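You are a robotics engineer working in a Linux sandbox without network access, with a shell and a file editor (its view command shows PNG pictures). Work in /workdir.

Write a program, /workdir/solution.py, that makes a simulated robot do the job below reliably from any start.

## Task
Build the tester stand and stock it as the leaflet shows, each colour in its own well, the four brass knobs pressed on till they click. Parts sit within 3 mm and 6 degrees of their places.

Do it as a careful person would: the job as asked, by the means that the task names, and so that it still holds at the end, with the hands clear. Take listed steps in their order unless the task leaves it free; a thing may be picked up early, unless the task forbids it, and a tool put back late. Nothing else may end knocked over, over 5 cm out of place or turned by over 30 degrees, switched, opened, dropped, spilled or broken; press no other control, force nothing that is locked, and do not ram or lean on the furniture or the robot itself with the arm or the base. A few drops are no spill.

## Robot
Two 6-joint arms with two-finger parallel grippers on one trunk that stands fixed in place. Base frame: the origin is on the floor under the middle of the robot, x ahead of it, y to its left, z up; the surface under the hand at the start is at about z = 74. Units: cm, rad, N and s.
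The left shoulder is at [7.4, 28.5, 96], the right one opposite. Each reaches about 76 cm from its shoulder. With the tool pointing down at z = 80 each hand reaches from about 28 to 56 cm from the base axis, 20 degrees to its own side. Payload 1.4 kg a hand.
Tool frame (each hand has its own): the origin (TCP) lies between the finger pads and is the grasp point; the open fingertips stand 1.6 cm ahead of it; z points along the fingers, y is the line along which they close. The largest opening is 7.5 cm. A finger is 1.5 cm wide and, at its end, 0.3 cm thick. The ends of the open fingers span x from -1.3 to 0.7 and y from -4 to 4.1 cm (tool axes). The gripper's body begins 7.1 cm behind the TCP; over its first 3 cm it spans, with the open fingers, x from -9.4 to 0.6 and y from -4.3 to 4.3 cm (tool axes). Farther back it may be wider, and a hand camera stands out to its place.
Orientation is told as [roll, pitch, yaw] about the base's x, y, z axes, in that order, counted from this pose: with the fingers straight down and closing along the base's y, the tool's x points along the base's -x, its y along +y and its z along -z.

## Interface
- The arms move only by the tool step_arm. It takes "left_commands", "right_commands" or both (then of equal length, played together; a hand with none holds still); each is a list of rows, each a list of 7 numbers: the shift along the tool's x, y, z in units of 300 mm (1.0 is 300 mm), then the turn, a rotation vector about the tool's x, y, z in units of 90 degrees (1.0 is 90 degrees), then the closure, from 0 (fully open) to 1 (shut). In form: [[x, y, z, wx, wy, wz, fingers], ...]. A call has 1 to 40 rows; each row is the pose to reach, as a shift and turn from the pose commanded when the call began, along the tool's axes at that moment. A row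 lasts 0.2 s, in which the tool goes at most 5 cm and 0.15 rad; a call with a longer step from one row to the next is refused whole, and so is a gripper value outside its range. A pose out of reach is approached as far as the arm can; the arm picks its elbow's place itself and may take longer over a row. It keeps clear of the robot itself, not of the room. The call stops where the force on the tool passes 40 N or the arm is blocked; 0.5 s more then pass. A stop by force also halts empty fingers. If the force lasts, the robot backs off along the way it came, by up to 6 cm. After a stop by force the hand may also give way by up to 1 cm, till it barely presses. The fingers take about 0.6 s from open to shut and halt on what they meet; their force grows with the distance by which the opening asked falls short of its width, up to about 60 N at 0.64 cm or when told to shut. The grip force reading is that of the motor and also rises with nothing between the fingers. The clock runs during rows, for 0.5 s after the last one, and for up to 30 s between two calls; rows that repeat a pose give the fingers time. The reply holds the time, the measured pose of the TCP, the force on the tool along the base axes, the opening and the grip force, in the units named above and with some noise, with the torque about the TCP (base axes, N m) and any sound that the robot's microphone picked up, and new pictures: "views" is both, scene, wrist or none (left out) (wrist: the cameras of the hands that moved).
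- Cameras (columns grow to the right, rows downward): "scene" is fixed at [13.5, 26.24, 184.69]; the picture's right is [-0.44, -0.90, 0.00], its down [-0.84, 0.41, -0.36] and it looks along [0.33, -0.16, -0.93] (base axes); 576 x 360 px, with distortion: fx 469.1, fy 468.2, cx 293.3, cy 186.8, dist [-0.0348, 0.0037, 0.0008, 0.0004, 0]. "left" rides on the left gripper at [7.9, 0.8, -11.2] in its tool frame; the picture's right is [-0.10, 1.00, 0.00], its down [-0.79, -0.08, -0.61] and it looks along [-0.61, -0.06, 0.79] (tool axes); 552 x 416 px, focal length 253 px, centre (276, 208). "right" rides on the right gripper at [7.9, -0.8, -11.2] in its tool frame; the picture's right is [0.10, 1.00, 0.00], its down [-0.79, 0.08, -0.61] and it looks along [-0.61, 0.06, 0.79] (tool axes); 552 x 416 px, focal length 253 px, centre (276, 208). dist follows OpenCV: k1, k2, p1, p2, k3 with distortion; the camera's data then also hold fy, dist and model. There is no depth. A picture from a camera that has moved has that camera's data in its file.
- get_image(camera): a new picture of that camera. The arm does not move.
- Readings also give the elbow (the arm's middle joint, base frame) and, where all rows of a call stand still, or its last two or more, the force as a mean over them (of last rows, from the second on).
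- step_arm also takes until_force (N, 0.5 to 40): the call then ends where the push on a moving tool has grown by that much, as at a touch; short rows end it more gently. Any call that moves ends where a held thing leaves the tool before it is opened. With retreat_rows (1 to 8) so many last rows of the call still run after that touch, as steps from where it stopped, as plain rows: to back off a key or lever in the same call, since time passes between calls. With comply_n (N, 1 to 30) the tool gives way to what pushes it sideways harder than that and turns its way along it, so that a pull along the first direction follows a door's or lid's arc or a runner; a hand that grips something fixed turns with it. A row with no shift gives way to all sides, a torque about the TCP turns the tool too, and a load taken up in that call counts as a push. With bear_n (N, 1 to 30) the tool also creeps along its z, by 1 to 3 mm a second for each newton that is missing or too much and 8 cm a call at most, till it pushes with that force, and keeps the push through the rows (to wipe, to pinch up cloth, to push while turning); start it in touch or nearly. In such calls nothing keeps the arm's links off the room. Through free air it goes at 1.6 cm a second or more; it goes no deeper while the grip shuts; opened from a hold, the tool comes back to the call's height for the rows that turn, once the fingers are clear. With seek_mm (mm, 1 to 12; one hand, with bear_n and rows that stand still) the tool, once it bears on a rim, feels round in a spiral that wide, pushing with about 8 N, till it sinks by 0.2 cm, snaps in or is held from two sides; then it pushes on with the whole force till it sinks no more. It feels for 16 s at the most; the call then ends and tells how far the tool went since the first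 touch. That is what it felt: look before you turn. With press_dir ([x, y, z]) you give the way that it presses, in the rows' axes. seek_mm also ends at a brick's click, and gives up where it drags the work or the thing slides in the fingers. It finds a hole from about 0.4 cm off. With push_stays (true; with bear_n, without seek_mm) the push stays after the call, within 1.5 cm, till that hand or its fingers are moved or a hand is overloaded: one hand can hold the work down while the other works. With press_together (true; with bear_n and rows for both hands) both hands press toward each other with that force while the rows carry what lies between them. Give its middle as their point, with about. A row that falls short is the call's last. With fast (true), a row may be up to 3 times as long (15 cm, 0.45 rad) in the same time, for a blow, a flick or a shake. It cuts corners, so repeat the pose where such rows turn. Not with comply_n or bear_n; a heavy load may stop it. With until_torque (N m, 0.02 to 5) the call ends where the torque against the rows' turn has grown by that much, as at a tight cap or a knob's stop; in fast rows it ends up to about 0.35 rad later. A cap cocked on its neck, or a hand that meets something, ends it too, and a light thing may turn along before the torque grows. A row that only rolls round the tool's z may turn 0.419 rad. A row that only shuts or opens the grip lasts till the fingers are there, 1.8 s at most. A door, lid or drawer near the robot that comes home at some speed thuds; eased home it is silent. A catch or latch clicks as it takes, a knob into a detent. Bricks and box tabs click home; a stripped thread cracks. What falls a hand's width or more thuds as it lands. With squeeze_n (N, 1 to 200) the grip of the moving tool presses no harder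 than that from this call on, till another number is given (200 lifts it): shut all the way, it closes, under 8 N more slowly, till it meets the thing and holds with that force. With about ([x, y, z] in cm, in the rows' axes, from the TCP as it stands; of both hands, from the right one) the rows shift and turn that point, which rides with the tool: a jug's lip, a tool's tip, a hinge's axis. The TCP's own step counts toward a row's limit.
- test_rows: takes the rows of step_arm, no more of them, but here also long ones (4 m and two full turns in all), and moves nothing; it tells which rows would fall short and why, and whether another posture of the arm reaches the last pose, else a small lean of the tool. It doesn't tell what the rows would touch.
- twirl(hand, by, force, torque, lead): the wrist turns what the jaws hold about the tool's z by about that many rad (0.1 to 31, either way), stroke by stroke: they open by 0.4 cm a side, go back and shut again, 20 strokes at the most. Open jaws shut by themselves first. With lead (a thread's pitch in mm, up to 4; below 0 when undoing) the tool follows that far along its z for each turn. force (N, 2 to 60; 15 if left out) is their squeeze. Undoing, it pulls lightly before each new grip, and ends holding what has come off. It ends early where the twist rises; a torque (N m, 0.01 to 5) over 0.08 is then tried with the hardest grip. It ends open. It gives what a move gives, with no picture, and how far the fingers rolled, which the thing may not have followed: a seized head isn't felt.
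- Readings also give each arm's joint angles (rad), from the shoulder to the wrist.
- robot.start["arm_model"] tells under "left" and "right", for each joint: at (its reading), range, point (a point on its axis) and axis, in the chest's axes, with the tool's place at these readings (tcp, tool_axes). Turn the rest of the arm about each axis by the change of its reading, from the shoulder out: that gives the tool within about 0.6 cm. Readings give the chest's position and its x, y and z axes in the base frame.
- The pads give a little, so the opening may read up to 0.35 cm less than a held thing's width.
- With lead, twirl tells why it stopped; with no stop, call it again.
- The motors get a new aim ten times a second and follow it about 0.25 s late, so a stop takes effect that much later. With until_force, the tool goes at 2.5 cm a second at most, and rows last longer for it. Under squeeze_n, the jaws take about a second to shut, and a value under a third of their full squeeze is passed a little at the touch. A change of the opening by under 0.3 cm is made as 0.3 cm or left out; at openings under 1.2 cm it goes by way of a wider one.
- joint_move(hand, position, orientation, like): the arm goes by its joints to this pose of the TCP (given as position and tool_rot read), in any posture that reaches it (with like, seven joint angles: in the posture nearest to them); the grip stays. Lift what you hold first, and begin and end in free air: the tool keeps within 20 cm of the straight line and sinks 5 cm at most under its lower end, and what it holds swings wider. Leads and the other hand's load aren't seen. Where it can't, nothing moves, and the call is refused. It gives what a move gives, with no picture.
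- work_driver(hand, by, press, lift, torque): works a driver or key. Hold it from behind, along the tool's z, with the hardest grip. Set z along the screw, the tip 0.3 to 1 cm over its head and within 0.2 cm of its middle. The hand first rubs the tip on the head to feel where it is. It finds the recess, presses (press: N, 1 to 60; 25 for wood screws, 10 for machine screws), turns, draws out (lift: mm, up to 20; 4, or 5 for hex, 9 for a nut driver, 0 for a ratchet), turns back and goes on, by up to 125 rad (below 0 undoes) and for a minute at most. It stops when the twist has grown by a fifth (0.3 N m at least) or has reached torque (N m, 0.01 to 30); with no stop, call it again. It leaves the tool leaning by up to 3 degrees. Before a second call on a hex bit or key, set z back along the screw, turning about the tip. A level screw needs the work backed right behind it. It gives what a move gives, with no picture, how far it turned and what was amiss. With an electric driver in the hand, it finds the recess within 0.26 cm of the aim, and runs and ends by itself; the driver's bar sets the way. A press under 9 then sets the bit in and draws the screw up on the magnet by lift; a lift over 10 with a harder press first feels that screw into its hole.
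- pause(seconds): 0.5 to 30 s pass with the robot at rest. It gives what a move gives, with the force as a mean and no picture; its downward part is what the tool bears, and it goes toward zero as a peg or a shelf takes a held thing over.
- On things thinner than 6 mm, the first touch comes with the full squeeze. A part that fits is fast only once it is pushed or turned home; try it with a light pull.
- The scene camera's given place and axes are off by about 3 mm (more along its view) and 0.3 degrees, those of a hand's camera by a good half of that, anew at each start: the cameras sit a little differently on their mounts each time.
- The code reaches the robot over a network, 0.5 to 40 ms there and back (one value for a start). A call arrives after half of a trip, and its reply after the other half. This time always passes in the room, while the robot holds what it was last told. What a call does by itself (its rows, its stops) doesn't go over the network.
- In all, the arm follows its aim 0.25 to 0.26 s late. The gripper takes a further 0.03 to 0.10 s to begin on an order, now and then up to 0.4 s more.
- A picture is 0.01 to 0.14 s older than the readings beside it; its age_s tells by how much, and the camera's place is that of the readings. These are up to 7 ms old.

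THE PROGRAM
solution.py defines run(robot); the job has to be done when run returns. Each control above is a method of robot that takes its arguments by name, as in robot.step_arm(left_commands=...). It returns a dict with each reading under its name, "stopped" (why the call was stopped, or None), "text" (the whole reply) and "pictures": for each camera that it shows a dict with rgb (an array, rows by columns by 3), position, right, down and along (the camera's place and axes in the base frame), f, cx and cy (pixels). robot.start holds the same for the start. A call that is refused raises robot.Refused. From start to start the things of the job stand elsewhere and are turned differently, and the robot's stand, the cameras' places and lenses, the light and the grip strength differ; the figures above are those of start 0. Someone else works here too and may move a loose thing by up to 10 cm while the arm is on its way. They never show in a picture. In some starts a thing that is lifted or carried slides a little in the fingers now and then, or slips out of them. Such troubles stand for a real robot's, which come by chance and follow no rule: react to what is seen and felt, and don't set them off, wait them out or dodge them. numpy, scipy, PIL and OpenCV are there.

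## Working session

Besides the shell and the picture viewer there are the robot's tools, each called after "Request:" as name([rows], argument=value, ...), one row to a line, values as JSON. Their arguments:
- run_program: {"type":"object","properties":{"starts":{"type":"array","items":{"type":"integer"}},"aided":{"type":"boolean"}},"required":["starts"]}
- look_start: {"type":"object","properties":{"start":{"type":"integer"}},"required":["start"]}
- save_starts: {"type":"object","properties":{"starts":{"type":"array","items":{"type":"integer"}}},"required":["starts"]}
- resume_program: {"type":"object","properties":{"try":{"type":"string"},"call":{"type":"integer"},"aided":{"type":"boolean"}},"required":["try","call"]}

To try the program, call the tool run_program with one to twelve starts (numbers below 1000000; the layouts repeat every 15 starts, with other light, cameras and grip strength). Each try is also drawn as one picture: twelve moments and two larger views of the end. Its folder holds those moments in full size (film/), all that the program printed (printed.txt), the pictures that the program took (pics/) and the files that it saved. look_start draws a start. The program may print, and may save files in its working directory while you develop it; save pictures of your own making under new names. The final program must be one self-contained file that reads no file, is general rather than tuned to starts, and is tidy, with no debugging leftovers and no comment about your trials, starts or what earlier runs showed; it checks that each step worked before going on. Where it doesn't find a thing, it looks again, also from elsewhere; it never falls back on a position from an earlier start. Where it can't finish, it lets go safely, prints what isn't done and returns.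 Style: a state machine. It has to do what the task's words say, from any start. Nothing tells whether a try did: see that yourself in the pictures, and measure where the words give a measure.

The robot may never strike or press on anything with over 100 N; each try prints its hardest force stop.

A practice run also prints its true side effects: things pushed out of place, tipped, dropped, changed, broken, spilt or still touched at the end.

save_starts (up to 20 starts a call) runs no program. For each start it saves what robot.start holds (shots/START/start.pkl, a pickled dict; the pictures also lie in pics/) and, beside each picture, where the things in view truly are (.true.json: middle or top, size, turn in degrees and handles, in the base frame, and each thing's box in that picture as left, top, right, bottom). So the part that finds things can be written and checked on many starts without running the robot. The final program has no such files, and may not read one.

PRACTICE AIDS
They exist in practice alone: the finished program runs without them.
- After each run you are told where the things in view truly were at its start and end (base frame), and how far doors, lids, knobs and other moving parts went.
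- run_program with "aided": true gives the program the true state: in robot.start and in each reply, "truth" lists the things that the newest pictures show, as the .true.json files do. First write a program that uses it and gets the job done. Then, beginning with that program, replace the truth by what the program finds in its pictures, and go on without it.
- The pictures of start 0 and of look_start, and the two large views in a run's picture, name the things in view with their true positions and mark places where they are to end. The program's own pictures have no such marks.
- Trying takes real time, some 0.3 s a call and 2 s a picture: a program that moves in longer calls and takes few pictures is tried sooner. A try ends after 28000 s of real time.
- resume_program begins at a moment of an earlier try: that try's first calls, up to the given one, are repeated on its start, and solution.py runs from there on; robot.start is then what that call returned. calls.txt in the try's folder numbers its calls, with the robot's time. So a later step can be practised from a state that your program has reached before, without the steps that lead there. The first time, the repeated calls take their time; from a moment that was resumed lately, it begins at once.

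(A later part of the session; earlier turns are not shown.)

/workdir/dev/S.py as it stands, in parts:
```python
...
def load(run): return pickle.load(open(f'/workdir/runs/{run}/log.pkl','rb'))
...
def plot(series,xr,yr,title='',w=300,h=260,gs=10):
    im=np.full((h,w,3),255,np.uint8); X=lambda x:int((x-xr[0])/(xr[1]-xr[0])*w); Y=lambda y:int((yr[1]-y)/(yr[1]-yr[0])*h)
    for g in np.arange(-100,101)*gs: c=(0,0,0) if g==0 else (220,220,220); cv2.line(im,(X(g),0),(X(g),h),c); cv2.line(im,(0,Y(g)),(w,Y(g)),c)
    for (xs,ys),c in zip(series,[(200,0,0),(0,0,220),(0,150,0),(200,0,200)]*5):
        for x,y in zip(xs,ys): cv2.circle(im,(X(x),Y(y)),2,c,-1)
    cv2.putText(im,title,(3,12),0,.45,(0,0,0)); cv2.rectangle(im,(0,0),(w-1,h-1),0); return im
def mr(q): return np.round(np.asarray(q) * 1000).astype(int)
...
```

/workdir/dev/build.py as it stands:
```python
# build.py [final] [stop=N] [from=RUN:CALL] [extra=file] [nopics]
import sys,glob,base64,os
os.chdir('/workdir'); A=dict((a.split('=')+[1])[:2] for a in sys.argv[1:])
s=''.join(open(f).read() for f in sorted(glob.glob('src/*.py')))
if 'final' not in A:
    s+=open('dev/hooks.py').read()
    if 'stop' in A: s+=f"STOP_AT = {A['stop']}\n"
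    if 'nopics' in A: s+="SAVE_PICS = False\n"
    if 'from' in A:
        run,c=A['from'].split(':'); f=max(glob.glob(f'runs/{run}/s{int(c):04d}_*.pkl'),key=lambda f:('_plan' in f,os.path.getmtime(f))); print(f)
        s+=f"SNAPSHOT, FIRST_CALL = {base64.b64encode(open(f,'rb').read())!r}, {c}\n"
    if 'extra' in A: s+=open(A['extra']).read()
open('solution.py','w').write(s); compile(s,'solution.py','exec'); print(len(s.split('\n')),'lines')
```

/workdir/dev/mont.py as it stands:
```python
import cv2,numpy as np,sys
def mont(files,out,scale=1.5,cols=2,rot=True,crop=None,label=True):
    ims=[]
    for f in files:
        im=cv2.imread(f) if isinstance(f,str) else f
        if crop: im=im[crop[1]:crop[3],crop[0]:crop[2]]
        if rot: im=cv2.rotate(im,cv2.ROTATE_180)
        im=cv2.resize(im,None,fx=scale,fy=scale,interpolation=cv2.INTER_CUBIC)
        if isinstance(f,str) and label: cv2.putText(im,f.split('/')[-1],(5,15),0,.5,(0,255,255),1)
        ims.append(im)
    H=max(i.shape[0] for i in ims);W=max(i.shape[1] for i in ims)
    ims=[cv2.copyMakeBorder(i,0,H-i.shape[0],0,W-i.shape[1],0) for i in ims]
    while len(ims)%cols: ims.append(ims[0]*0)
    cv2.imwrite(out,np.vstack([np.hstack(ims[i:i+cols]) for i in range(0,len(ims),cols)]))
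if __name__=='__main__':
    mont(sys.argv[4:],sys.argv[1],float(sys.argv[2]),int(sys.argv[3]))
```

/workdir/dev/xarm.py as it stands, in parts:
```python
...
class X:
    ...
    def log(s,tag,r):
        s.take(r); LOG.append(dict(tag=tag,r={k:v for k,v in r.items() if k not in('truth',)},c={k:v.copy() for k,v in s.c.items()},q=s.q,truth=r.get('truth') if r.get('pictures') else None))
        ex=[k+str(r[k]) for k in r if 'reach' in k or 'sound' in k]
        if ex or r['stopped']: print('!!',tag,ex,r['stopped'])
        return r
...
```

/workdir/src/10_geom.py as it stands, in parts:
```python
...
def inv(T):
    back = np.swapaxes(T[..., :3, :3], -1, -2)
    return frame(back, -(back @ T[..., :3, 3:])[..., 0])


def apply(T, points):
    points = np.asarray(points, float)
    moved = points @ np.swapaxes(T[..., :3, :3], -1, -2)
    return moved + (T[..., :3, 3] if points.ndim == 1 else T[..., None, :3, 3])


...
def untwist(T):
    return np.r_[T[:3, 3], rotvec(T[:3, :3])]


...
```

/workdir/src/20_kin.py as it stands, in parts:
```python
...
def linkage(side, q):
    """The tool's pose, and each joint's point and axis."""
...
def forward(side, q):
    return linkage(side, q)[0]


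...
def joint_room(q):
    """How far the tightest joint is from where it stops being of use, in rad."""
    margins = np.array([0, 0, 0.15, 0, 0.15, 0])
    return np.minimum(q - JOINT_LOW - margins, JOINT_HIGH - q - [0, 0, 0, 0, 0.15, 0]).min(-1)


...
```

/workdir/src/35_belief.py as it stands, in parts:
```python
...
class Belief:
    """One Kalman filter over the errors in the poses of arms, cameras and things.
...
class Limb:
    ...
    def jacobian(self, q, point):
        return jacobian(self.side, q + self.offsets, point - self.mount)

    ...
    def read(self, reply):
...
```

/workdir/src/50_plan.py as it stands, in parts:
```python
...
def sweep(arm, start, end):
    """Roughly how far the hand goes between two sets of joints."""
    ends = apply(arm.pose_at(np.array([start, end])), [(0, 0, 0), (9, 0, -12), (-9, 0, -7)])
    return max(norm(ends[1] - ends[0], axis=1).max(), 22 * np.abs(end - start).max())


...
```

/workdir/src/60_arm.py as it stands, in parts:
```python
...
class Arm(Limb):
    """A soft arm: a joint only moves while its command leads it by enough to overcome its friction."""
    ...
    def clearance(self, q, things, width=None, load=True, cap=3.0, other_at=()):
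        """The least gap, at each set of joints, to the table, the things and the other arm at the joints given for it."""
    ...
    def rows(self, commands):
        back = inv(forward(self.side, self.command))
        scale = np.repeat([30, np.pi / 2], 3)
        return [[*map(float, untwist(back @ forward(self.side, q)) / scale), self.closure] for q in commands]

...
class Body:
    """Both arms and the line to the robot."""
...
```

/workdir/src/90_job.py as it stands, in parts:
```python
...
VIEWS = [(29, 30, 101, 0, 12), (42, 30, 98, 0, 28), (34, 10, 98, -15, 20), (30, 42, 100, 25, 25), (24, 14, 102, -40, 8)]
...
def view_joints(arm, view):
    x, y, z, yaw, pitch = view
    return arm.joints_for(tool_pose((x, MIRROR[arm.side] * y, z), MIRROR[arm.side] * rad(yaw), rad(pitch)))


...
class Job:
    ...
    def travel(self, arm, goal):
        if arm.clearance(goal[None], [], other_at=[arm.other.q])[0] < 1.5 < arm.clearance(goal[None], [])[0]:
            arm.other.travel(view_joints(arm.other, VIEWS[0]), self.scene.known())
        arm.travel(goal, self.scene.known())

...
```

```bash
cd /workdir && cat > tmp/x1a.py <<'E'
import pickle,numpy as np
np.set_printoptions(precision=1,suppress=True,linewidth=200,floatmode='fixed')
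for run in ('013_start6','013_start2'):
    O=pickle.load(open(f'runs/{run}/x1.pkl','rb'))
    for v in range(5):
        sd=[];cr=[]
        for view in dict.fromkeys(o[0] for o in O):
            for a in (0,1):
                S=[o for o in O if o[0]==view and o[1]==v]
                e=np.array([o[5][a]-o[2][a] for o in S])*1000; c=np.array([o[5][a]-o[4][a] for o in S])*1000
                sd.append(e.std(0,ddof=1)); cr.append(c.mean(0))
                if v in(0,1): print(run,v,view[0],a,'mean',e.mean(0),'sd',e.std(0,ddof=1))
        print('  V',v,'rms sd',np.sqrt(np.mean(np.square(sd),0)),'creep',np.mean(cr,0))
E
python3 tmp/x1a.py
```

```text
013_start6 0 42 0 mean [-0.7  0.0  4.0  4.1 -0.4  0.7] sd [2.6 4.4 5.7 2.2 3.2 4.8]
013_start6 0 42 1 mean [-0.7  2.1  3.4  4.1 -4.8  3.6] sd [2.6 4.3 5.0 4.0 1.8 2.1]
013_start6 0 56 0 mean [-1.0  0.4 11.3 -1.8  0.1  1.5] sd [ 1.0  3.6 10.4  8.3  2.2  1.8]
013_start6 0 56 1 mean [-0.9  0.9 -3.8  7.0 -3.4  2.2] sd [1.9 3.6 8.3 6.8 2.1 1.7]
013_start6 0 36 0 mean [-1.3  2.2  2.4  4.5 -1.2  0.2] sd [1.4 5.4 4.9 3.1 1.1 3.0]
013_start6 0 36 1 mean [-0.1  2.7  3.3  4.5 -0.9  3.6] sd [3.0 3.4 4.1 3.9 1.8 3.1]
  V 0 rms sd [2.2 4.2 6.8 5.2 2.1 3.0] creep [ 0.0  0.1  0.1  0.3 -0.1  0.0]
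013_start6 1 42 0 mean [-0.0  0.9  2.2  3.3  0.4  0.6] sd [2.1 1.3 4.1 1.1 1.9 2.9]
013_start6 1 42 1 mean [-0.7 -1.0  5.1  1.2 -2.8  2.8] sd [1.4 3.0 5.2 5.0 1.6 1.9]
013_start6 1 56 0 mean [ 0.3 -1.6  9.3  0.8 -1.6 -0.3] sd [0.7 4.7 7.5 6.1 2.1 1.3]
013_start6 1 56 1 mean [-1.8 -2.3  2.9 -0.6 -3.8  3.0] sd [2.5 2.2 4.1 3.4 1.7 3.1]
013_start6 1 36 0 mean [ 0.2  1.8  4.8  2.6 -0.8  0.2] sd [1.7 1.9 1.0 2.2 1.7 2.9]
013_start6 1 36 1 mean [-1.2  1.7  4.6  3.2 -2.2  1.2] sd [1.6 3.1 2.0 2.6 1.9 3.2]
  V 1 rms sd [1.7 2.9 4.5 3.8 1.8 2.7] creep [0.1 0.3 0.2 0.8 0.5 0.4]
  V 2 rms sd [1.7 3.6 5.3 4.7 2.0 2.7] creep [ 0.0  0.1  0.2  0.1 -0.1 -0.0]
  V 3 rms sd [3.4 5.4 7.5 5.4 2.1 3.2] creep [ 0.0 -0.2  0.1 -0.1 -0.2 -0.2]
  V 4 rms sd [1.7 5.1 5.2 4.6 3.5 3.6] creep [ 0.1 -0.2  0.1 -0.1  0.1 -0.0]
013_start2 0 42 0 mean [-1.9 -1.6  1.3  4.1 -3.4  3.3] sd [1.5 2.9 2.3 3.7 1.9 2.9]
013_start2 0 42 1 mean [-0.6  1.4  0.9  3.2 -5.0  1.2] sd [1.2 5.0 5.0 3.3 1.3 1.8]
013_start2 0 56 0 mean [-0.2  0.4  3.8 -3.5  0.2  1.8] sd [1.1 2.2 6.7 3.7 1.6 2.3]
013_start2 0 56 1 mean [ 1.3  0.8 -0.7  1.9 -2.3  1.5] sd [2.1 3.3 4.5 3.8 2.9 2.1]
013_start2 0 36 0 mean [1.0 5.8 1.0 4.8 0.6 5.1] sd [2.1 3.8 5.0 3.4 1.4 2.3]
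013_start2 0 36 1 mean [ 0.7  4.6 -1.9  6.2 -1.6 -1.1] sd [0.6 2.4 3.0 2.9 1.3 3.8]
  V 0 rms sd [1.6 3.4 4.6 3.5 1.8 2.6] creep [0.1 0.1 0.4 0.2 0.2 0.2]
013_start2 1 42 0 mean [-0.9 -0.2  2.9  1.3 -3.8  2.7] sd [2.0 1.9 5.6 5.2 2.0 1.9]
013_start2 1 42 1 mean [ 0.1  0.2  0.3  3.5 -4.1  0.8] sd [1.8 2.7 4.7 4.6 1.9 2.3]
013_start2 1 56 0 mean [ 0.7 -0.4  1.6  1.5  1.7  3.7] sd [1.6 3.6 5.7 3.4 2.1 2.2]
013_start2 1 56 1 mean [ 1.1 -1.2  1.5 -1.2 -0.1  0.8] sd [1.6 2.4 2.4 4.2 2.3 1.4]
013_start2 1 36 0 mean [-0.7  3.7  2.5  3.0 -1.5  2.2] sd [1.6 1.9 2.9 3.4 1.6 2.7]
013_start2 1 36 1 mean [ 0.2  5.1  0.1  4.9 -3.1 -0.2] sd [2.4 4.1 2.6 3.0 1.7 2.5]
  V 1 rms sd [1.9 2.9 4.2 4.0 1.9 2.2] creep [0.0 0.4 0.2 0.7 0.3 0.5]
  V 2 rms sd [1.8 3.5 4.8 4.4 1.9 2.7] creep [ 0.0 -0.0  0.3  0.1  0.0  0.1]
  V 3 rms sd [2.0 3.5 4.6 4.0 1.7 2.5] creep [-0.0 -0.3  0.2 -0.2 -0.1 -0.1]
  V 4 rms sd [1.5 3.6 3.4 4.2 4.3 3.3] creep [-0.0 -0.0 -0.0  0.1 -0.1 -0.1]
```

```bash
cd /workdir && cat > tmp/x1b.py <<'E'
exec(open('/workdir/dev/S.py').read())
np.set_printoptions(precision=1,floatmode='fixed')
ims=[]
for run in ('013_start6','013_start2'):
    O=pickle.load(open(f'runs/{run}/x1.pkl','rb'))
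    for v in range(5):
        sd=[]
        for view in dict.fromkeys(o[0] for o in O):
            for a in (0,1):
                side=('left','right')[a]
                S=[o for o in O if o[0]==view and o[1]==v]
                e=np.array([np.r_[(forward(side,o[5][a])-forward(side,o[2][a]))[:3,3]*10,np.degrees(untwist(inv(forward(side,o[2][a]))@forward(side,o[5][a]))[3:])] for o in S])
                sd.append(e.std(0,ddof=1))
        print('  V',v,'rms sd',np.sqrt(np.mean(np.square(sd),0)).round(2).tolist())
    for view in list(dict.fromkeys(o[0] for o in O))[::2]:
      for a in (0,):
        S=[o for o in O if o[0]==view and o[1] in (0,1,2)]
        g=np.array([o[2][a] for o in S])*1000; q=np.array([o[5][a] for o in S])*1000; m=g.mean(0); V=np.array([o[1] for o in S])
        for j in range(6): ims.append(plot([((g-m)[V==v,j],(q-m)[V==v,j]) for v in range(3)],(-15,15),(-15,15),f'{run[-1]} {view[0]} j{j}',200,200,5))
mont(ims,'tmp/m.png',1,6,rot=False)
E
python3 tmp/x1b.py
```

```text
  V 0 rms sd [1.08, 0.85, 1.55, 0.11, 0.16, 0.13]
  V 1 rms sd [0.93, 0.67, 1.28, 0.09, 0.21, 0.13]
  V 2 rms sd [1.09, 0.58, 1.58, 0.12, 0.25, 0.12]
  V 3 rms sd [1.19, 1.28, 1.59, 0.1, 0.2, 0.09]
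  V 4 rms sd [1.02, 0.97, 2.13, 0.2, 0.33, 0.17]
  V 0 rms sd [0.82, 0.77, 1.21, 0.12, 0.19, 0.14]
  V 1 rms sd [0.67, 0.6, 1.52, 0.09, 0.25, 0.1]
  V 2 rms sd [0.82, 0.67, 1.41, 0.11, 0.24, 0.14]
  V 3 rms sd [0.84, 0.72, 0.91, 0.08, 0.11, 0.1]
  V 4 rms sd [1.09, 0.92, 1.61, 0.25, 0.31, 0.16]
```

View /workdir/tmp/m.png

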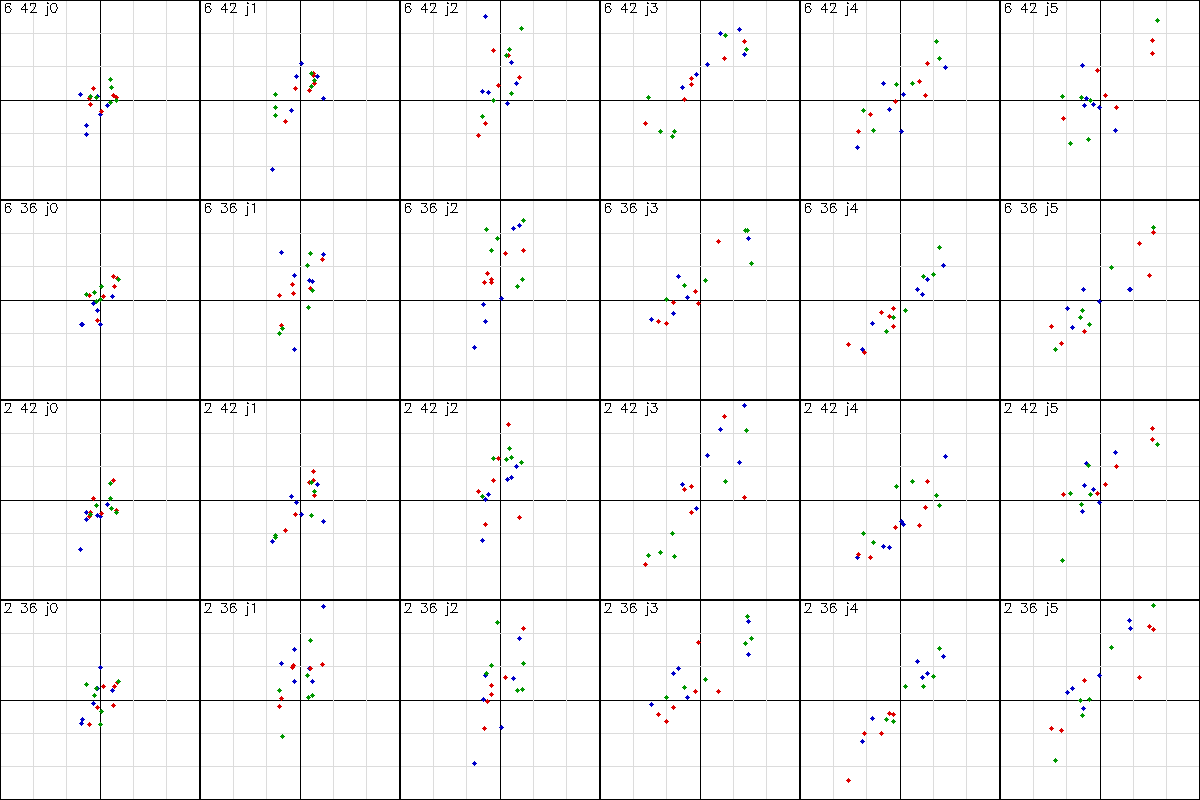

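```bash
cd /workdir && cat > tmp/x2.py <<'E'
def run(robot):
    belief = Belief(); body = Body(robot, belief); rng = np.random.default_rng(1); out = []
    def both(cs):
        r = robot.step_arm(**{a.side + '_commands': a.rows(c) for a, c in zip(body.arms, cs)}); body.read(r)
        for a, c in zip(body.arms, cs): a.command = c[-1]
        return r
    for a in body.arms: a.travel(view_joints(a, VIEWS[0]), [])
    LO, HI = Arm.LEADS
    B = np.array([8, 10, 10, 20, 20, 20]) / 1000
    for view in [(44, 16, 93, 0, 25)]:
        for a in body.arms: a.travel(view_joints(a, view), [])
        home = [a.q for a in body.arms]
        for rep in range(12):
            both([[g, g - B + LO, g - B + LO, g - B] + [g + HI - B * k / 3 for k in (3, 2, 1, 0, 0)] for g in home])
            out.append(('same', home, [a.command for a in body.arms], [a.q for a in body.arms]))
        for rep in range(12):
            both([[g, g - B + LO, g - B + LO, g - B] + [g + HI - B * k / 3 for k in (3, 2, 1, 0, 0)] + [g + (HI + LO) / 2] for g in home])
            out.append(('same_c', home, [a.command for a in body.arms], [a.q for a in body.arms]))
        for j in range(5):
            both([[a.q + (HI + LO) / 2] for a in body.arms]); home = [a.q for a in body.arms]
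            e = np.eye(6)[j] * (0.001 if j < 3 else 0.002)
            top = 36 if j == 1 else 26
            for k in list(range(top - 20, top)) + list(range(0, -top, -2)):
                both([[g + (HI + LO) / 2 + k * e] for g in home])
                out.append((j, home, [a.command for a in body.arms], [a.q for a in body.arms]))
    pickle.dump(out, open('x2.pkl', 'wb'))
E
python3 dev/build.py extra=tmp/x2.py
```

```text
1896 lines
```

Request:
run_program(starts=[6], aided=true)

```text
start 6: the program ran to its end; ended at 200 s after 205 calls; force stops 0; side effects: none; picture: runs/014_start6/film.png
truly, at the start (base frame, cm): tester stand base middle [45.4, -2.8, 75.2], turned -91.0 degrees; stepped side panel middle [64.0, 20.0, 80.2], turned -91.0 degrees; stepped side panel middle [63.9, 14.5, 80.2], turned -91.0 degrees; plain shelf middle [35.9, 31.2, 74.7], turned -100.0 degrees; slotted shelf middle [51.8, 34.0, 74.7], turned -87.0 degrees; name board middle [62.6, 30.3, 80.6], turned -91.0 degrees; pink tester middle [47.0, -29.7, 78.1], turned 108.0 degrees; purple tester middle [33.3, -22.3, 78.1], turned -101.0 degrees; red tester middle [45.7, -38.5, 78.1], turned 172.0 degrees; green tester middle [33.6, -38.2, 78.1], turned -11.0 degrees; orange tester middle [40.7, -24.4, 78.1], turned 84.0 degrees; blue tester middle [40.0, -30.4, 78.1], turned -36.0 degrees; blotter holder middle [58.2, -26.8, 78.8], turned -79.0 degrees; blotter holder middle [59.0, -31.3, 78.8], turned -79.0 degrees; blotter holder middle [59.9, -35.7, 78.8], turned -79.0 degrees; blotter holder middle [60.8, -40.1, 78.8], turned -79.0 degrees
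truly, at the end (base frame, cm): tester stand base middle [45.4, -2.8, 75.2], turned -91.0 degrees; stepped side panel middle [64.0, 20.0, 80.2], turned -91.0 degrees; stepped side panel middle [63.9, 14.5, 80.2], turned -91.0 degrees; plain shelf middle [35.9, 31.2, 74.7], turned -100.0 degrees; slotted shelf middle [51.8, 34.0, 74.7], turned -87.0 degrees; name board middle [62.6, 30.3, 80.6], turned -91.0 degrees; pink tester middle [47.0, -29.7, 78.1], turned 108.0 degrees; purple tester middle [33.3, -22.3, 78.1], turned -101.0 degrees; red tester middle [45.7, -38.5, 78.1], turned 172.0 degrees; green tester middle [33.6, -38.2, 78.1], turned -11.0 degrees; orange tester middle [40.7, -24.4, 78.1], turned 84.0 degrees; blue tester middle [40.0, -30.4, 78.1], turned -36.0 degrees; blotter holder middle [58.2, -26.8, 78.8], turned -79.0 degrees; blotter holder middle [59.0, -31.3, 78.8], turned -79.0 degrees; blotter holder middle [59.9, -35.7, 78.8], turned -79.0 degrees; blotter holder middle [60.8, -40.1, 78.8], turned -79.0 degrees
```

```bash
cd /workdir && cat > tmp/x2a.py <<'E'
exec(open('/workdir/dev/S.py').read())
np.set_printoptions(precision=1,floatmode='fixed')
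O=pickle.load(open(f'runs/014_start6/x2.pkl','rb')); ims=[]
for tag in ('same','same_c'):
    for a in (0,1):
        S=[o for o in O if o[0]==tag]; side=('left','right')[a]
        e=np.array([o[3][a]-o[1][a] for o in S])*1000
        x=np.array([untwist(inv(forward(side,o[1][a]))@forward(side,o[3][a])) for o in S])
        print(tag,side,'sd',e.std(0),'tool',np.r_[x.std(0)[:3]*10,np.degrees(x.std(0)[3:])*10])
        if a==0 and tag=='same': print(np.c_[e,x[:,:3]*10,x[:,3:]*1000])
for a in (0,1):
    for j in range(5):
        S=[o for o in O if o[0]==j]
        c=np.array([o[2][a]-o[1][a] for o in S])*1000; q=np.array([o[3][a]-o[1][a] for o in S])*1000
        ims.append(plot([(c[:20,j],q[:20,j]),(c[20:,j],q[20:,j])]+[(c[:,j],np.abs(np.delete(q,j,1)).max(1)-40)],(-50,50),(-45,45),f'{a} j{j}',250,300,10))
mont(ims,'tmp/m.png',1,5,rot=False)
E
python3 tmp/x2a.py
```

```text
same left sd [1.3 1.3 2.9 4.1 2.5 1.8] tool [1.0 0.5 0.5 1.4 2.0 0.8]
[[-1.7 -0.7  5.6  5.0 -3.6 -3.1  3.1  0.8  0.4 -6.0  8.0 -0.0]
 [ 0.4 -5.3  9.4  0.5  2.1  2.4  2.6  0.9 -0.2  0.3  5.0  2.7]
 [-0.6 -1.0  8.4  5.6 -0.2  1.1  4.2  1.2  0.8 -4.3 12.0  3.6]
 [ 1.8 -1.8  3.6  6.4  4.2  1.3  2.4  1.0 -0.2  0.4  9.0  0.9]
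 [ 2.1 -2.6  7.5  1.0  4.4  3.7  2.5  1.1  0.4  1.3  7.0  2.7]
 [ 1.5 -0.3  2.7  1.2 -1.3  2.6  1.0  1.3  0.4 -3.2  3.0  1.8]
 [ 0.0 -1.0  5.5 -0.8 -4.2  1.2  1.4  1.2  0.7 -5.2  2.0  1.8]
 [-1.7 -1.3  2.6  1.8  0.4  2.5  1.3 -0.2 -0.2  0.1  3.0  4.5]
 [ 0.3 -2.5  9.4  3.6  1.0  1.4  3.8  1.3  0.5 -2.7 10.0  2.7]
 [-1.9 -1.6  5.3 -0.7  0.4  2.3  1.8 -0.2  0.3  0.1  3.0  4.5]
 [-0.5  0.0  1.8 11.3 -0.5  0.3  3.2  1.1 -0.2 -4.7 12.0  2.7]
 [-1.2 -1.7 10.7 -5.3 -1.3 -1.7  2.5  0.3  1.4 -2.0  3.0 -0.0]]
same right sd [0.8 2.0 3.3 2.5 1.7 2.4] tool [0.9 0.5 0.8 1.0 1.6 1.4]
same_c left sd [1.6 2.3 4.4 3.2 1.6 2.0] tool [1.4 0.6 0.8 1.2 2.3 0.8]
same_c right sd [1.7 3.5 4.4 4.1 1.4 1.9] tool [1.4 0.7 0.8 1.3 2.9 1.0]
```

View /workdir/tmp/m.png

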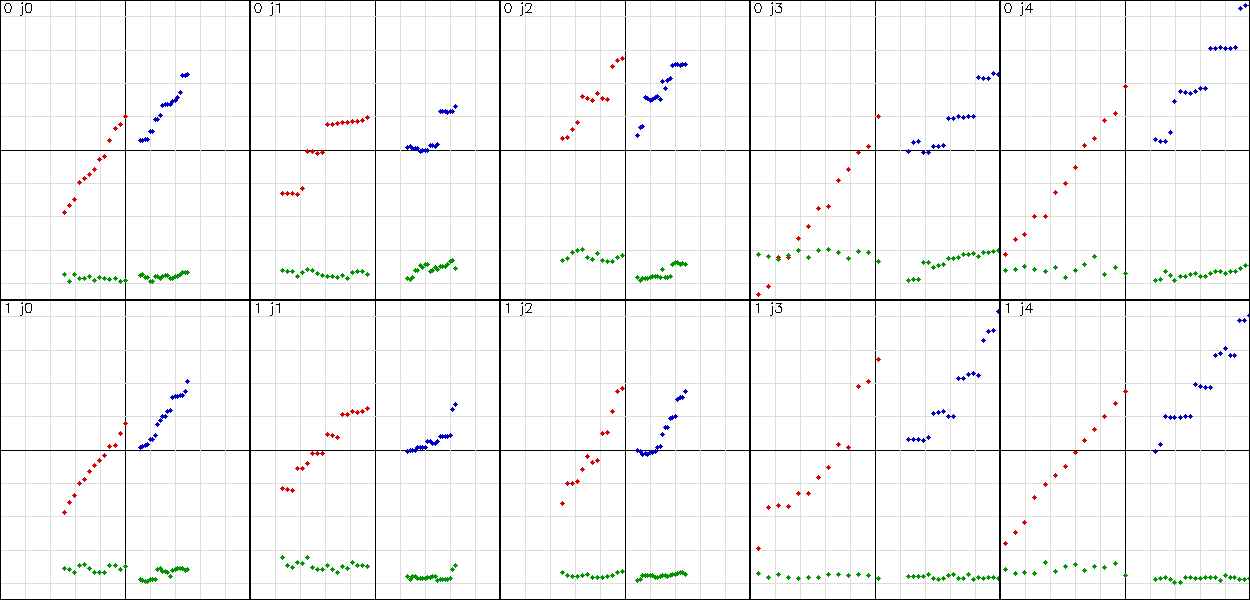

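```bash
cd /workdir && cat > tmp/rec2.py <<'E'
exec(open('/workdir/dev/S.py').read())
run,side,a,b=sys.argv[1],sys.argv[2],int(sys.argv[3]),int(sys.argv[4])
R=pickle.load(open(f'/workdir/runs/{run}/rec.pkl','rb'))
for r,n in zip(R,R[1:]+R[-1:]):
    if a<=r['n']<=b:
        q=r['q'][side]; c=n['cmd'][side]
        J=jacobian(side,q,forward(side,q)[:3,3]); tau=J[:3].T@r['r'][side+'_contact_force']/100+J[3:].T@r['r'][side+'_wrist_torque']
        print(r['n'],r['who'][:6],'q',mr(q),'cmd-q',mr(c-q),'from force',mr(-tau/Arm.STIFFNESS))
E
python3 tmp/rec2.py 011_start6 left 12 40; cat runs/011_start6/calls.txt | sed -n '26,34p' | cut -c1-250
```

```text
12 travel q [-323  740 1426   71 -221 -192] cmd-q [  1  27 -25  17   2   7] from force [  -1   -7  -28 -146   16   -6]
13 pictur q [-323  741 1426   71 -221 -192] cmd-q [  1  27 -25  17   1   7] from force [   0  -15  -32 -160    8   -3]
14 straig q [-328  854 1404  -22 -226 -209] cmd-q [ -4  24 -21 -16 -15 -14] from force [  -9  -10  -32 -167   31  -26]
15 trim.f q [-327  856 1401  -28 -233 -208] cmd-q [ -1  20   2 -20 -10  -1] from force [  6  12  -1 -27  -5  -8]
16 trim.f q [-326  855 1403  -33 -233 -208] cmd-q [ -1  25  -3 -15   0   0] from force [  1   5 -10 -71  13  -9]
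17 trim.f q [-328  860 1400  -31 -233 -208] cmd-q [ 2 23  2 -3  0  0] from force [ -7   3 -10 -60  25 -13]
18 pictur q [-328  860 1401  -31 -233 -208] cmd-q [ 2 23  1 -2  0  0] from force [ -4  10  -4 -39  17  -5]
19 trim.f q [-335  855 1400  -18 -232 -217] cmd-q [ -2 -22   1  23  -2 -11] from force [  3  -4  11  69 -15   0]
20 trim.f q [-335  857 1401  -14 -244 -217] cmd-q [ 0 -1 -3 26 -7  0] from force [-10   4   4  20  17  -2]
21 pictur q [-336  857 1401   -3 -245 -218] cmd-q [ 1 -1 -2 15 -6  1] from force [-2 -4 -2 -1  1  0]
22 shut.r q [-335  858 1399   -2 -237 -218] cmd-q [ 0 -1  1  3 -7  0] from force [  1   7  15  66 -10   4]
23 straig q [-335  831 1371   71 -233 -218] cmd-q [  0 -40 -11  18  -3   0] from force [ -3 -37 -23 -64   0  -2]
24 pictur q [-335  831 1370   75 -232 -218] cmd-q [  0 -40  -9  14  -4   0] from force [  3 -21 -13 -35  -8   4]
25 travel q [-1007  1071   715   740  -632  -818] cmd-q [ -8  27 -25   6 -24  -9] from force [ -16  -16  -31 -231   44  -42]
26 pictur q [-1007  1071   715   740  -632  -818] cmd-q [ -8  27 -25   6 -24  -9] from force [ -20  -21  -34 -244   53  -47]
27 straig q [-986 1183  612  679 -621 -789] cmd-q [ 2 19 -7 -8  6 10] from force [ -11  -17  -33 -259   62  -38]
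28 trim.f q [-987 1189  617  694 -623 -790] cmd-q [ 2 -5 -6 14  2  2] from force [ 16  19  33 256 -69  49]
29 trim.f q [-987 1183  630  687 -624 -791] cmd-q [  1   6 -14 -23 -10   1] from force [ -12  -27  -32 -204   28  -34]
30 trim.f q [-987 1186  626  681 -623 -789] cmd-q [  0  -3   4 -31 -12  -2] from force [ 17  15  21 136 -61  26]
31 trim.f q [-985 1181  633  666 -624 -786] cmd-q [ -1 -23  -8 -18  -1  -3] from force [  8  -9   3  73 -35  14]
32 pictur q [-985 1182  631  666 -624 -785] cmd-q [ -1 -24  -7 -19  -1  -3] from force [ 15  -7   6  97 -54  26]
33 trim.f q [-983 1168  661  637 -625 -785] cmd-q [ -1 -18 -30   0 -20   0] from force [ 16 -10   8 122 -72  35]
34 trim.f q [-982 1161  677  637 -625 -787] cmd-q [ -1 -22 -17   4 -19   2] from force [  3 -10   3  82 -38  26]
35 trim.f q [-982 1161  677  635 -626 -787] cmd-q [  1 -31  -1 -17  -3   0] from force [ 13   1  19 185 -60  38]
36 trim.f q [-981 1143  700  613 -618 -785] cmd-q [  1 -19 -25   0   4  -1] from force [ 23   1  24 222 -87  49]
37 pictur q [-982 1142  702  611 -618 -785] cmd-q [  1 -18 -27   1   4  -1] from force [ 16  -3  15 154 -59  35]
38 trim.f q [-962 1195  521  706 -585 -799] cmd-q [  2  63 -41  80  20 -15] from force [ -11    3  -16 -193   71  -46]
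39 trim.f q [-963 1238  510  737 -582 -802] cmd-q [  1  21   2  48  32 -14] from force [  1  12   4 -16  25 -12]
40 trim.f q [-963 1226  468  828 -557 -802] cmd-q [  0  33  44 -43   8 -13] from force [ -10  -24  -29 -220   36  -32]
26 54.5 s step_arm
27 57.1 s step_arm
28 58.0 s step_arm
29 58.9 s step_arm
30 59.9 s step_arm
31 60.8 s step_arm
32 61.5 s step_arm
33 63.2 s step_arm
34 64.1 s step_arm
```

```bash
cd /workdir && cat dev/xarm.py | head -40; python3 - <<'E'
import pickle
L=pickle.load(open('/workdir/runs/007_start6/log.pkl','rb'))
print(len(L)); 
for l in L[-3:]: print({k:(v if k!='r' else '...') for k,v in l.items()})
E
```

```text
import pickle,time
LOG=[]
def read_pose(r,side): return frame(Rotation.from_euler('xyz',r[side+'_tool_rot']).as_matrix()@TOOL_DOWN,r[side+'_position'])
class X:
    def __init__(s,robot):
        s.r=robot; s.g={'left':0.,'right':0.}; s.take(robot.start); s.c={k:v.copy() for k,v in s.q.items()}
    def take(s,r):
        s.last=r; s.q={k:inverse(k,read_pose(r,k)) for k in('left','right')}
    def log(s,tag,r):
        s.take(r); LOG.append(dict(tag=tag,r={k:v for k,v in r.items() if k not in('truth',)},c={k:v.copy() for k,v in s.c.items()},q=s.q,truth=r.get('truth') if r.get('pictures') else None))
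        ex=[k+str(r[k]) for k in r if 'reach' in k or 'sound' in k]
        if ex or r['stopped']: print('!!',tag,ex,r['stopped'])
        return r
    def sync(s,side,q):
        T=forward(side,q); s.c[side]=q.copy()
        return s.log('sync',s.r.joint_move(hand=side,position=T[:3,3].tolist(),orientation=Rotation.from_matrix(T[:3,:3]@TOOL_DOWN).as_euler('xyz').tolist()))
    def play(s,paths,tag='',**kw):
        a={}
        for side,qs in paths.items():
            B=inv(forward(side,s.c[side])); a[side+'_commands']=[[*map(float,untwist(B@forward(side,q))/([30]*3+[np.pi/2]*3)),s.g[side]] for q in qs]; s.c[side]=np.array(qs[-1])
        return s.log(tag,s.r.step_arm(**a,**kw))
    def go(s,goals,hold=1,step=3.5,**kw):
        n=1
        for side,q in goals.items():
            assert joint_room(q)>0,(side,q)
            d=untwist(inv(forward(side,s.c[side]))@forward(side,q)); n=max(n,int(np.ceil(max(norm(d[:3])/step,np.abs(q-s.c[side]).max()/.09,norm(d[3:])/.1))))
        return s.play({side:[s.c[side]+(q-s.c[side])*(i+1)/n for i in range(n)]+[q]*hold for side,q in goals.items()},**kw)
def Q(side,x,y,z,yaw=0,pitch=0): return inverse(side,tool_pose((x,y,z),rad(yaw),rad(pitch)))
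def save(): pickle.dump(LOG,open('log.pkl','wb'))
79
{'tag': 'jog', 'r': '...', 'c': {'left': array([-0.00804492,  0.45350162,  1.53034385,  0.84399082,  0.02868696,
        0.01760952]), 'right': array([ 0.01659954,  0.39834276,  1.56901903,  0.79261499, -0.00597726,
       -0.04502302])}, 'q': {'left': array([-0.00336516,  0.42726637,  1.54827939,  0.82758359,  0.02718631,
        0.02324114]), 'right': array([ 0.00665103,  0.38310309,  1.59390808,  0.79789773,  0.00209408,
       -0.05448046])}, 'truth': None}
{'tag': 'jog', 'r': '...', 'c': {'left': array([-1.49768957e-02,  4.35842530e-01,  1.55844637e+00,  8.05720265e-01,
        3.10704806e-02,  1.22107721e-04]), 'right': array([ 0.01395632,  0.3561616 ,  1.61848781,  0.81732813, -0.00905808,
       -0.02707887])}, 'q': {'left': array([-0.00998558,  0.42997732,  1.54726543,  0.82056653,  0.02703926,
        0.00848939]), 'right': array([ 6.71392387e-03,  3.79750282e-01,  1.60999173e+00,  8.02582550e-01,
        9.01524465e-04, -3.59769917e-02])}, 'truth': None}
{'tag': 'jog', 'r': '...', 'c': {'left': array([-0.01710439,  0.41888411,  1.5301925 ,  0.82684064,  0.00215459,
        0.02622443]), 'right': array([ 0.01071785,  0.41816712,  1.61492398,  0.79184071, -0.02054148,
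       -0.01409874])}, 'q': {'left': array([-0.01375132,  0.42944783,  1.5401529 ,  0.82616522,  0.01318748,
        0.01716859]), 'right': array([ 0.00717629,  0.39665778,  1.61874519,  0.79627668, -0.00771925,
       -0.02253869])}, 'truth': None}
```

```bash
cd /workdir && cat > tmp/x3.py <<'E'
def run(robot):
    belief = Belief(); body = Body(robot, belief); rng = np.random.default_rng(2); out = []
    def both(cs):
        r = robot.step_arm(**{a.side + '_commands': a.rows(c) for a, c in zip(body.arms, cs)}); body.read(r)
        for a, c in zip(body.arms, cs): a.command = c[-1]
        return r
    for a in body.arms: a.travel(view_joints(a, VIEWS[0]), [])
    LO, HI = Arm.LEADS
    B = np.array([8, 12, 12, 20, 20, 20]) / 1000
    while len(out) < 30:
        x = rng.uniform(26, 72); view = (x, rng.uniform(16, 40) if x < 54 else rng.uniform(36, 48), 93, rng.uniform(-10, 40), rng.uniform(-15, 70))
        G = [view_joints(a, view) for a in body.arms]
        if joint_room(G[0]) < 0.1 or body.left.clearance(G[0][None], [], cap=50)[0] < 14: continue
        n = int(max(sweep(a, a.q, g) for a, g in zip(body.arms, G)) / 2.5) + 2
        if n > 39: continue
        both([list(np.linspace(a.command, g, n + 1)[1:]) for a, g in zip(body.arms, G)])
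        res = []
        for s, F, R in ((1, HI, LO), (-1, LO, HI)):
            both([[g + R / 2, g - s * B + R * 1.2, g - s * B + R * 1.2, g - s * B] + [g + F - s * B * k / 2 for k in (2, 1, 0, 0, 0)] for g in G])
            res.append([(a.q, a.command) for a in body.arms])
        out.append(res)
    pickle.dump(out, open('x3.pkl', 'wb'))
E
python3 dev/build.py extra=tmp/x3.py
```

```text
1892 lines
```

Request:
run_program(starts=[6,3,8], aided=true)

```text
start 6: the program ran to its end; ended at 227 s after 94 calls; force stops 0; side effects: none; picture: runs/015_start6/film.png
truly, at the start (base frame, cm): tester stand base middle [45.4, -2.8, 75.2], turned -91.0 degrees; stepped side panel middle [64.0, 20.0, 80.2], turned -91.0 degrees; stepped side panel middle [63.9, 14.5, 80.2], turned -91.0 degrees; plain shelf middle [35.9, 31.2, 74.7], turned -100.0 degrees; slotted shelf middle [51.8, 34.0, 74.7], turned -87.0 degrees; name board middle [62.6, 30.3, 80.6], turned -91.0 degrees; pink tester middle [47.0, -29.7, 78.1], turned 108.0 degrees; purple tester middle [33.3, -22.3, 78.1], turned -101.0 degrees; red tester middle [45.7, -38.5, 78.1], turned 172.0 degrees; green tester middle [33.6, -38.2, 78.1], turned -11.0 degrees; orange tester middle [40.7, -24.4, 78.1], turned 84.0 degrees; blue tester middle [40.0, -30.4, 78.1], turned -36.0 degrees; blotter holder middle [58.2, -26.8, 78.8], turned -79.0 degrees; blotter holder middle [59.0, -31.3, 78.8], turned -79.0 degrees; blotter holder middle [59.9, -35.7, 78.8], turned -79.0 degrees; blotter holder middle [60.8, -40.1, 78.8], turned -79.0 degrees
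truly, at the end (base frame, cm): tester stand base middle [45.4, -2.8, 75.2], turned -91.0 degrees; stepped side panel middle [64.0, 20.0, 80.2], turned -91.0 degrees; stepped side panel middle [63.9, 14.5, 80.2], turned -91.0 degrees; plain shelf middle [35.9, 31.2, 74.7], turned -100.0 degrees; slotted shelf middle [51.8, 34.0, 74.7], turned -87.0 degrees; name board middle [62.6, 30.3, 80.6], turned -91.0 degrees; pink tester middle [47.0, -29.7, 78.1], turned 108.0 degrees; purple tester middle [33.3, -22.3, 78.1], turned -101.0 degrees; red tester middle [45.7, -38.5, 78.1], turned 172.0 degrees; green tester middle [33.6, -38.2, 78.1], turned -11.0 degrees; orange tester middle [40.7, -24.4, 78.1], turned 84.0 degrees; blue tester middle [40.0, -30.4, 78.1], turned -36.0 degrees; blotter holder middle [58.2, -26.8, 78.8], turned -79.0 degrees; blotter holder middle [59.0, -31.3, 78.8], turned -79.0 degrees; blotter holder middle [59.9, -35.7, 78.8], turned -79.0 degrees; blotter holder middle [60.8, -40.1, 78.8], turned -79.0 degrees

start 3: the program ran to its end; ended at 233 s after 94 calls; force stops 0; side effects: none; picture: runs/015_start3/film.png
truly, at the start (base frame, cm): tester stand base middle [50.6, -7.6, 75.2], turned -92.0 degrees; stepped side panel middle [67.1, 17.4, 80.2], turned -80.0 degrees; stepped side panel middle [68.1, 12.0, 80.2], turned -80.0 degrees; plain shelf middle [34.5, 25.5, 74.7], turned -117.0 degrees; slotted shelf middle [50.6, 27.0, 74.7], turned -80.0 degrees; name board middle [63.9, 27.3, 80.6], turned -80.0 degrees; pink tester middle [48.7, -35.1, 78.1], turned 96.0 degrees; purple tester middle [34.3, -22.8, 78.1], turned -94.0 degrees; red tester middle [46.3, -42.0, 78.1], turned 165.0 degrees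; green tester middle [28.6, -36.4, 78.1], turned -14.0 degrees; orange tester middle [45.6, -27.8, 78.1], turned 64.0 degrees; blue tester middle [42.9, -35.8, 78.1], turned -68.0 degrees; blotter holder middle [58.9, -32.3, 78.8], turned -88.0 degrees; blotter holder middle [59.0, -36.8, 78.8], turned -88.0 degrees; blotter holder middle [59.2, -41.3, 78.8], turned -88.0 degrees; blotter holder middle [59.3, -45.8, 78.8], turned -88.0 degrees
truly, at the end (base frame, cm): tester stand base middle [50.6, -7.6, 75.2], turned -92.0 degrees; stepped side panel middle [67.1, 17.4, 80.2], turned -80.0 degrees; stepped side panel middle [68.1, 12.0, 80.2], turned -80.0 degrees; plain shelf middle [34.5, 25.5, 74.7], turned -117.0 degrees; slotted shelf middle [50.6, 27.0, 74.7], turned -80.0 degrees; name board middle [63.9, 27.3, 80.6], turned -80.0 degrees; pink tester middle [48.7, -35.1, 78.1], turned 96.0 degrees; purple tester middle [34.3, -22.8, 78.1], turned -94.0 degrees; red tester middle [46.3, -42.0, 78.1], turned 165.0 degrees; green tester middle [28.6, -36.4, 78.1], turned -14.0 degrees; orange tester middle [45.6, -27.8, 78.1], turned 64.0 degrees; blue tester middle [42.9, -35.8, 78.1], turned -68.0 degrees; blotter holder middle [58.9, -32.3, 78.8], turned -88.0 degrees; blotter holder middle [59.0, -36.8, 78.8], turned -88.0 degrees; blotter holder middle [59.2, -41.3, 78.8], turned -88.0 degrees; blotter holder middle [59.3, -45.8, 78.8], turned -88.0 degrees

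start 8: the program ran to its end; ended at 228 s after 94 calls; force stops 0; side effects: none; picture: runs/015_start8/film.png
truly, at the start (base frame, cm): tester stand base middle [47.0, -8.1, 75.2], turned -87.0 degrees; stepped side panel middle [65.0, 20.3, 80.2], turned -77.0 degrees; stepped side panel middle [66.3, 14.9, 80.2], turned -77.0 degrees; plain shelf middle [34.5, 26.2, 74.7], turned -99.0 degrees; slotted shelf middle [48.3, 27.9, 74.7], turned -91.0 degrees; name board middle [61.3, 30.0, 80.6], turned -77.0 degrees; pink tester middle [48.9, -35.4, 78.1], turned 99.0 degrees; purple tester middle [32.1, -23.4, 78.1], turned -58.0 degrees; red tester middle [48.7, -41.5, 78.1], turned -162.0 degrees; green tester middle [28.0, -32.1, 78.1], turned 39.0 degrees; orange tester middle [41.7, -28.1, 78.1], turned 82.0 degrees; blue tester middle [39.5, -35.4, 78.1], turned -34.0 degrees; blotter holder middle [62.3, -29.3, 78.8], turned -85.0 degrees; blotter holder middle [62.6, -33.8, 78.8], turned -85.0 degrees; blotter holder middle [63.0, -38.2, 78.8], turned -85.0 degrees; blotter holder middle [63.4, -42.7, 78.8], turned -85.0 degrees
truly, at the end (base frame, cm): tester stand base middle [47.0, -8.1, 75.2], turned -87.0 degrees; stepped side panel middle [64.9, 20.1, 80.2], turned -75.0 degrees; stepped side panel middle [66.4, 14.8, 80.2], turned -75.0 degrees; plain shelf middle [34.5, 26.2, 74.7], turned -99.0 degrees; slotted shelf middle [48.3, 27.9, 74.7], turned -91.0 degrees; name board middle [60.7, 29.6, 80.6], turned -75.0 degrees; pink tester middle [48.9, -35.4, 78.1], turned 99.0 degrees; purple tester middle [32.1, -23.4, 78.1], turned -58.0 degrees; red tester middle [48.7, -41.5, 78.1], turned -162.0 degrees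; green tester middle [28.0, -32.1, 78.1], turned 39.0 degrees; orange tester middle [41.7, -28.1, 78.1], turned 82.0 degrees; blue tester middle [39.5, -35.4, 78.1], turned -34.0 degrees; blotter holder middle [62.3, -29.3, 78.8], turned -85.0 degrees; blotter holder middle [62.6, -33.8, 78.8], turned -85.0 degrees; blotter holder middle [63.0, -38.2, 78.8], turned -85.0 degrees; blotter holder middle [63.4, -42.7, 78.8], turned -85.0 degrees
```

```bash
cd /workdir && cat > tmp/x3a.py <<'E'
exec(open('/workdir/dev/S.py').read())
np.set_printoptions(precision=2,floatmode='fixed')
D=[]
for s in (6,3,8):
    for res in pickle.load(open(f'runs/015_start{s}/x3.pkl','rb')):
        for a,side in enumerate(('left','right')):
            q=res[0][a][0]; T,P,A=linkage(side,q)
            com=apply(T,(-3,0,-10)); J=jacobian(side,q,com)
            D.append((s,a,q,(res[0][a][1]-res[0][a][0])*1000,(res[1][a][1]-res[1][a][0])*1000,-J[2],-jacobian(side,q,T[:3,3])[2]))
ims=[]
for j in range(6):
    lev=np.array([d[5][j] for d in D]); hi=np.array([d[3][j] for d in D]); lo=np.array([d[4][j] for d in D]); st=np.array([d[0]*2+d[1] for d in D])
    if j==0: lev=np.array([d[5][1] for d in D])
    ims.append(plot([(lev,hi),(lev,lo)],(lev.min()-1,lev.max()+1),(-45,45),f'j{j}',400,300,10))
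    X=np.c_[np.ones(len(lev)),lev]
    for nm,y in (('hi',hi),('lo',lo)):
        c=np.linalg.lstsq(X,y,rcond=None)[0]; r=y-X@c
        print(j,nm,c,'sd',r.std().round(1),'per arm',np.array([r[st==k].mean() for k in np.unique(st)]).round(1),'lever',lev.min().round(),lev.max().round())
mont(ims,'tmp/m.png',1,3,rot=False)
E
python3 tmp/x3a.py
```

```text
0 hi [4.86 0.11] sd 75.0 per arm [-46.40  50.20 -58.60  51.60 -51.40  54.50] lever 14.0 52.0
0 lo [-2.33  0.07] sd 75.2 per arm [-45.60  50.90 -58.70  52.60 -52.50  53.30] lever 14.0 52.0
1 hi [-78.77   1.51] sd 48.3 per arm [-5.10  7.20 -1.90  2.50  1.20 -3.90] lever 14.0 52.0
1 lo [-91.55   0.78] sd 50.3 per arm [-4.60  9.90 -3.50  1.60  0.70 -4.10] lever 14.0 52.0
2 hi [-74.53   2.21] sd 71.2 per arm [-4.50  6.90  2.00  2.80 -0.30 -6.80] lever 17.0 35.0
2 lo [-87.11   1.84] sd 69.0 per arm [-6.10  3.50  4.50  5.30 -0.30 -6.90] lever 17.0 35.0
3 hi [-14.07  -1.08] sd 52.3 per arm [ 6.30 -4.00  0.90 -4.10  0.50  0.50] lever -7.0 10.0
3 lo [-36.52  -1.94] sd 51.2 per arm [ 3.90 -2.50  2.50 -4.30 -0.40  0.90] lever -7.0 10.0
4 hi [13.05  3.97] sd 48.0 per arm [ 6.50 -1.70  2.80 -4.20  3.30 -6.60] lever -4.0 4.0
4 lo [-8.80  5.11] sd 48.0 per arm [ 8.90 -3.80  4.30 -7.50  7.90 -9.80] lever -4.0 4.0
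5 hi [   2.51 -741.51] sd 69.5 per arm [ 20.80 -34.70  26.90 -28.80  35.50 -19.70] lever -0.0 0.0
5 lo [ -17.83 -722.01] sd 68.0 per arm [ 22.10 -31.50  25.00 -26.60  33.30 -22.30] lever -0.0 0.0
```

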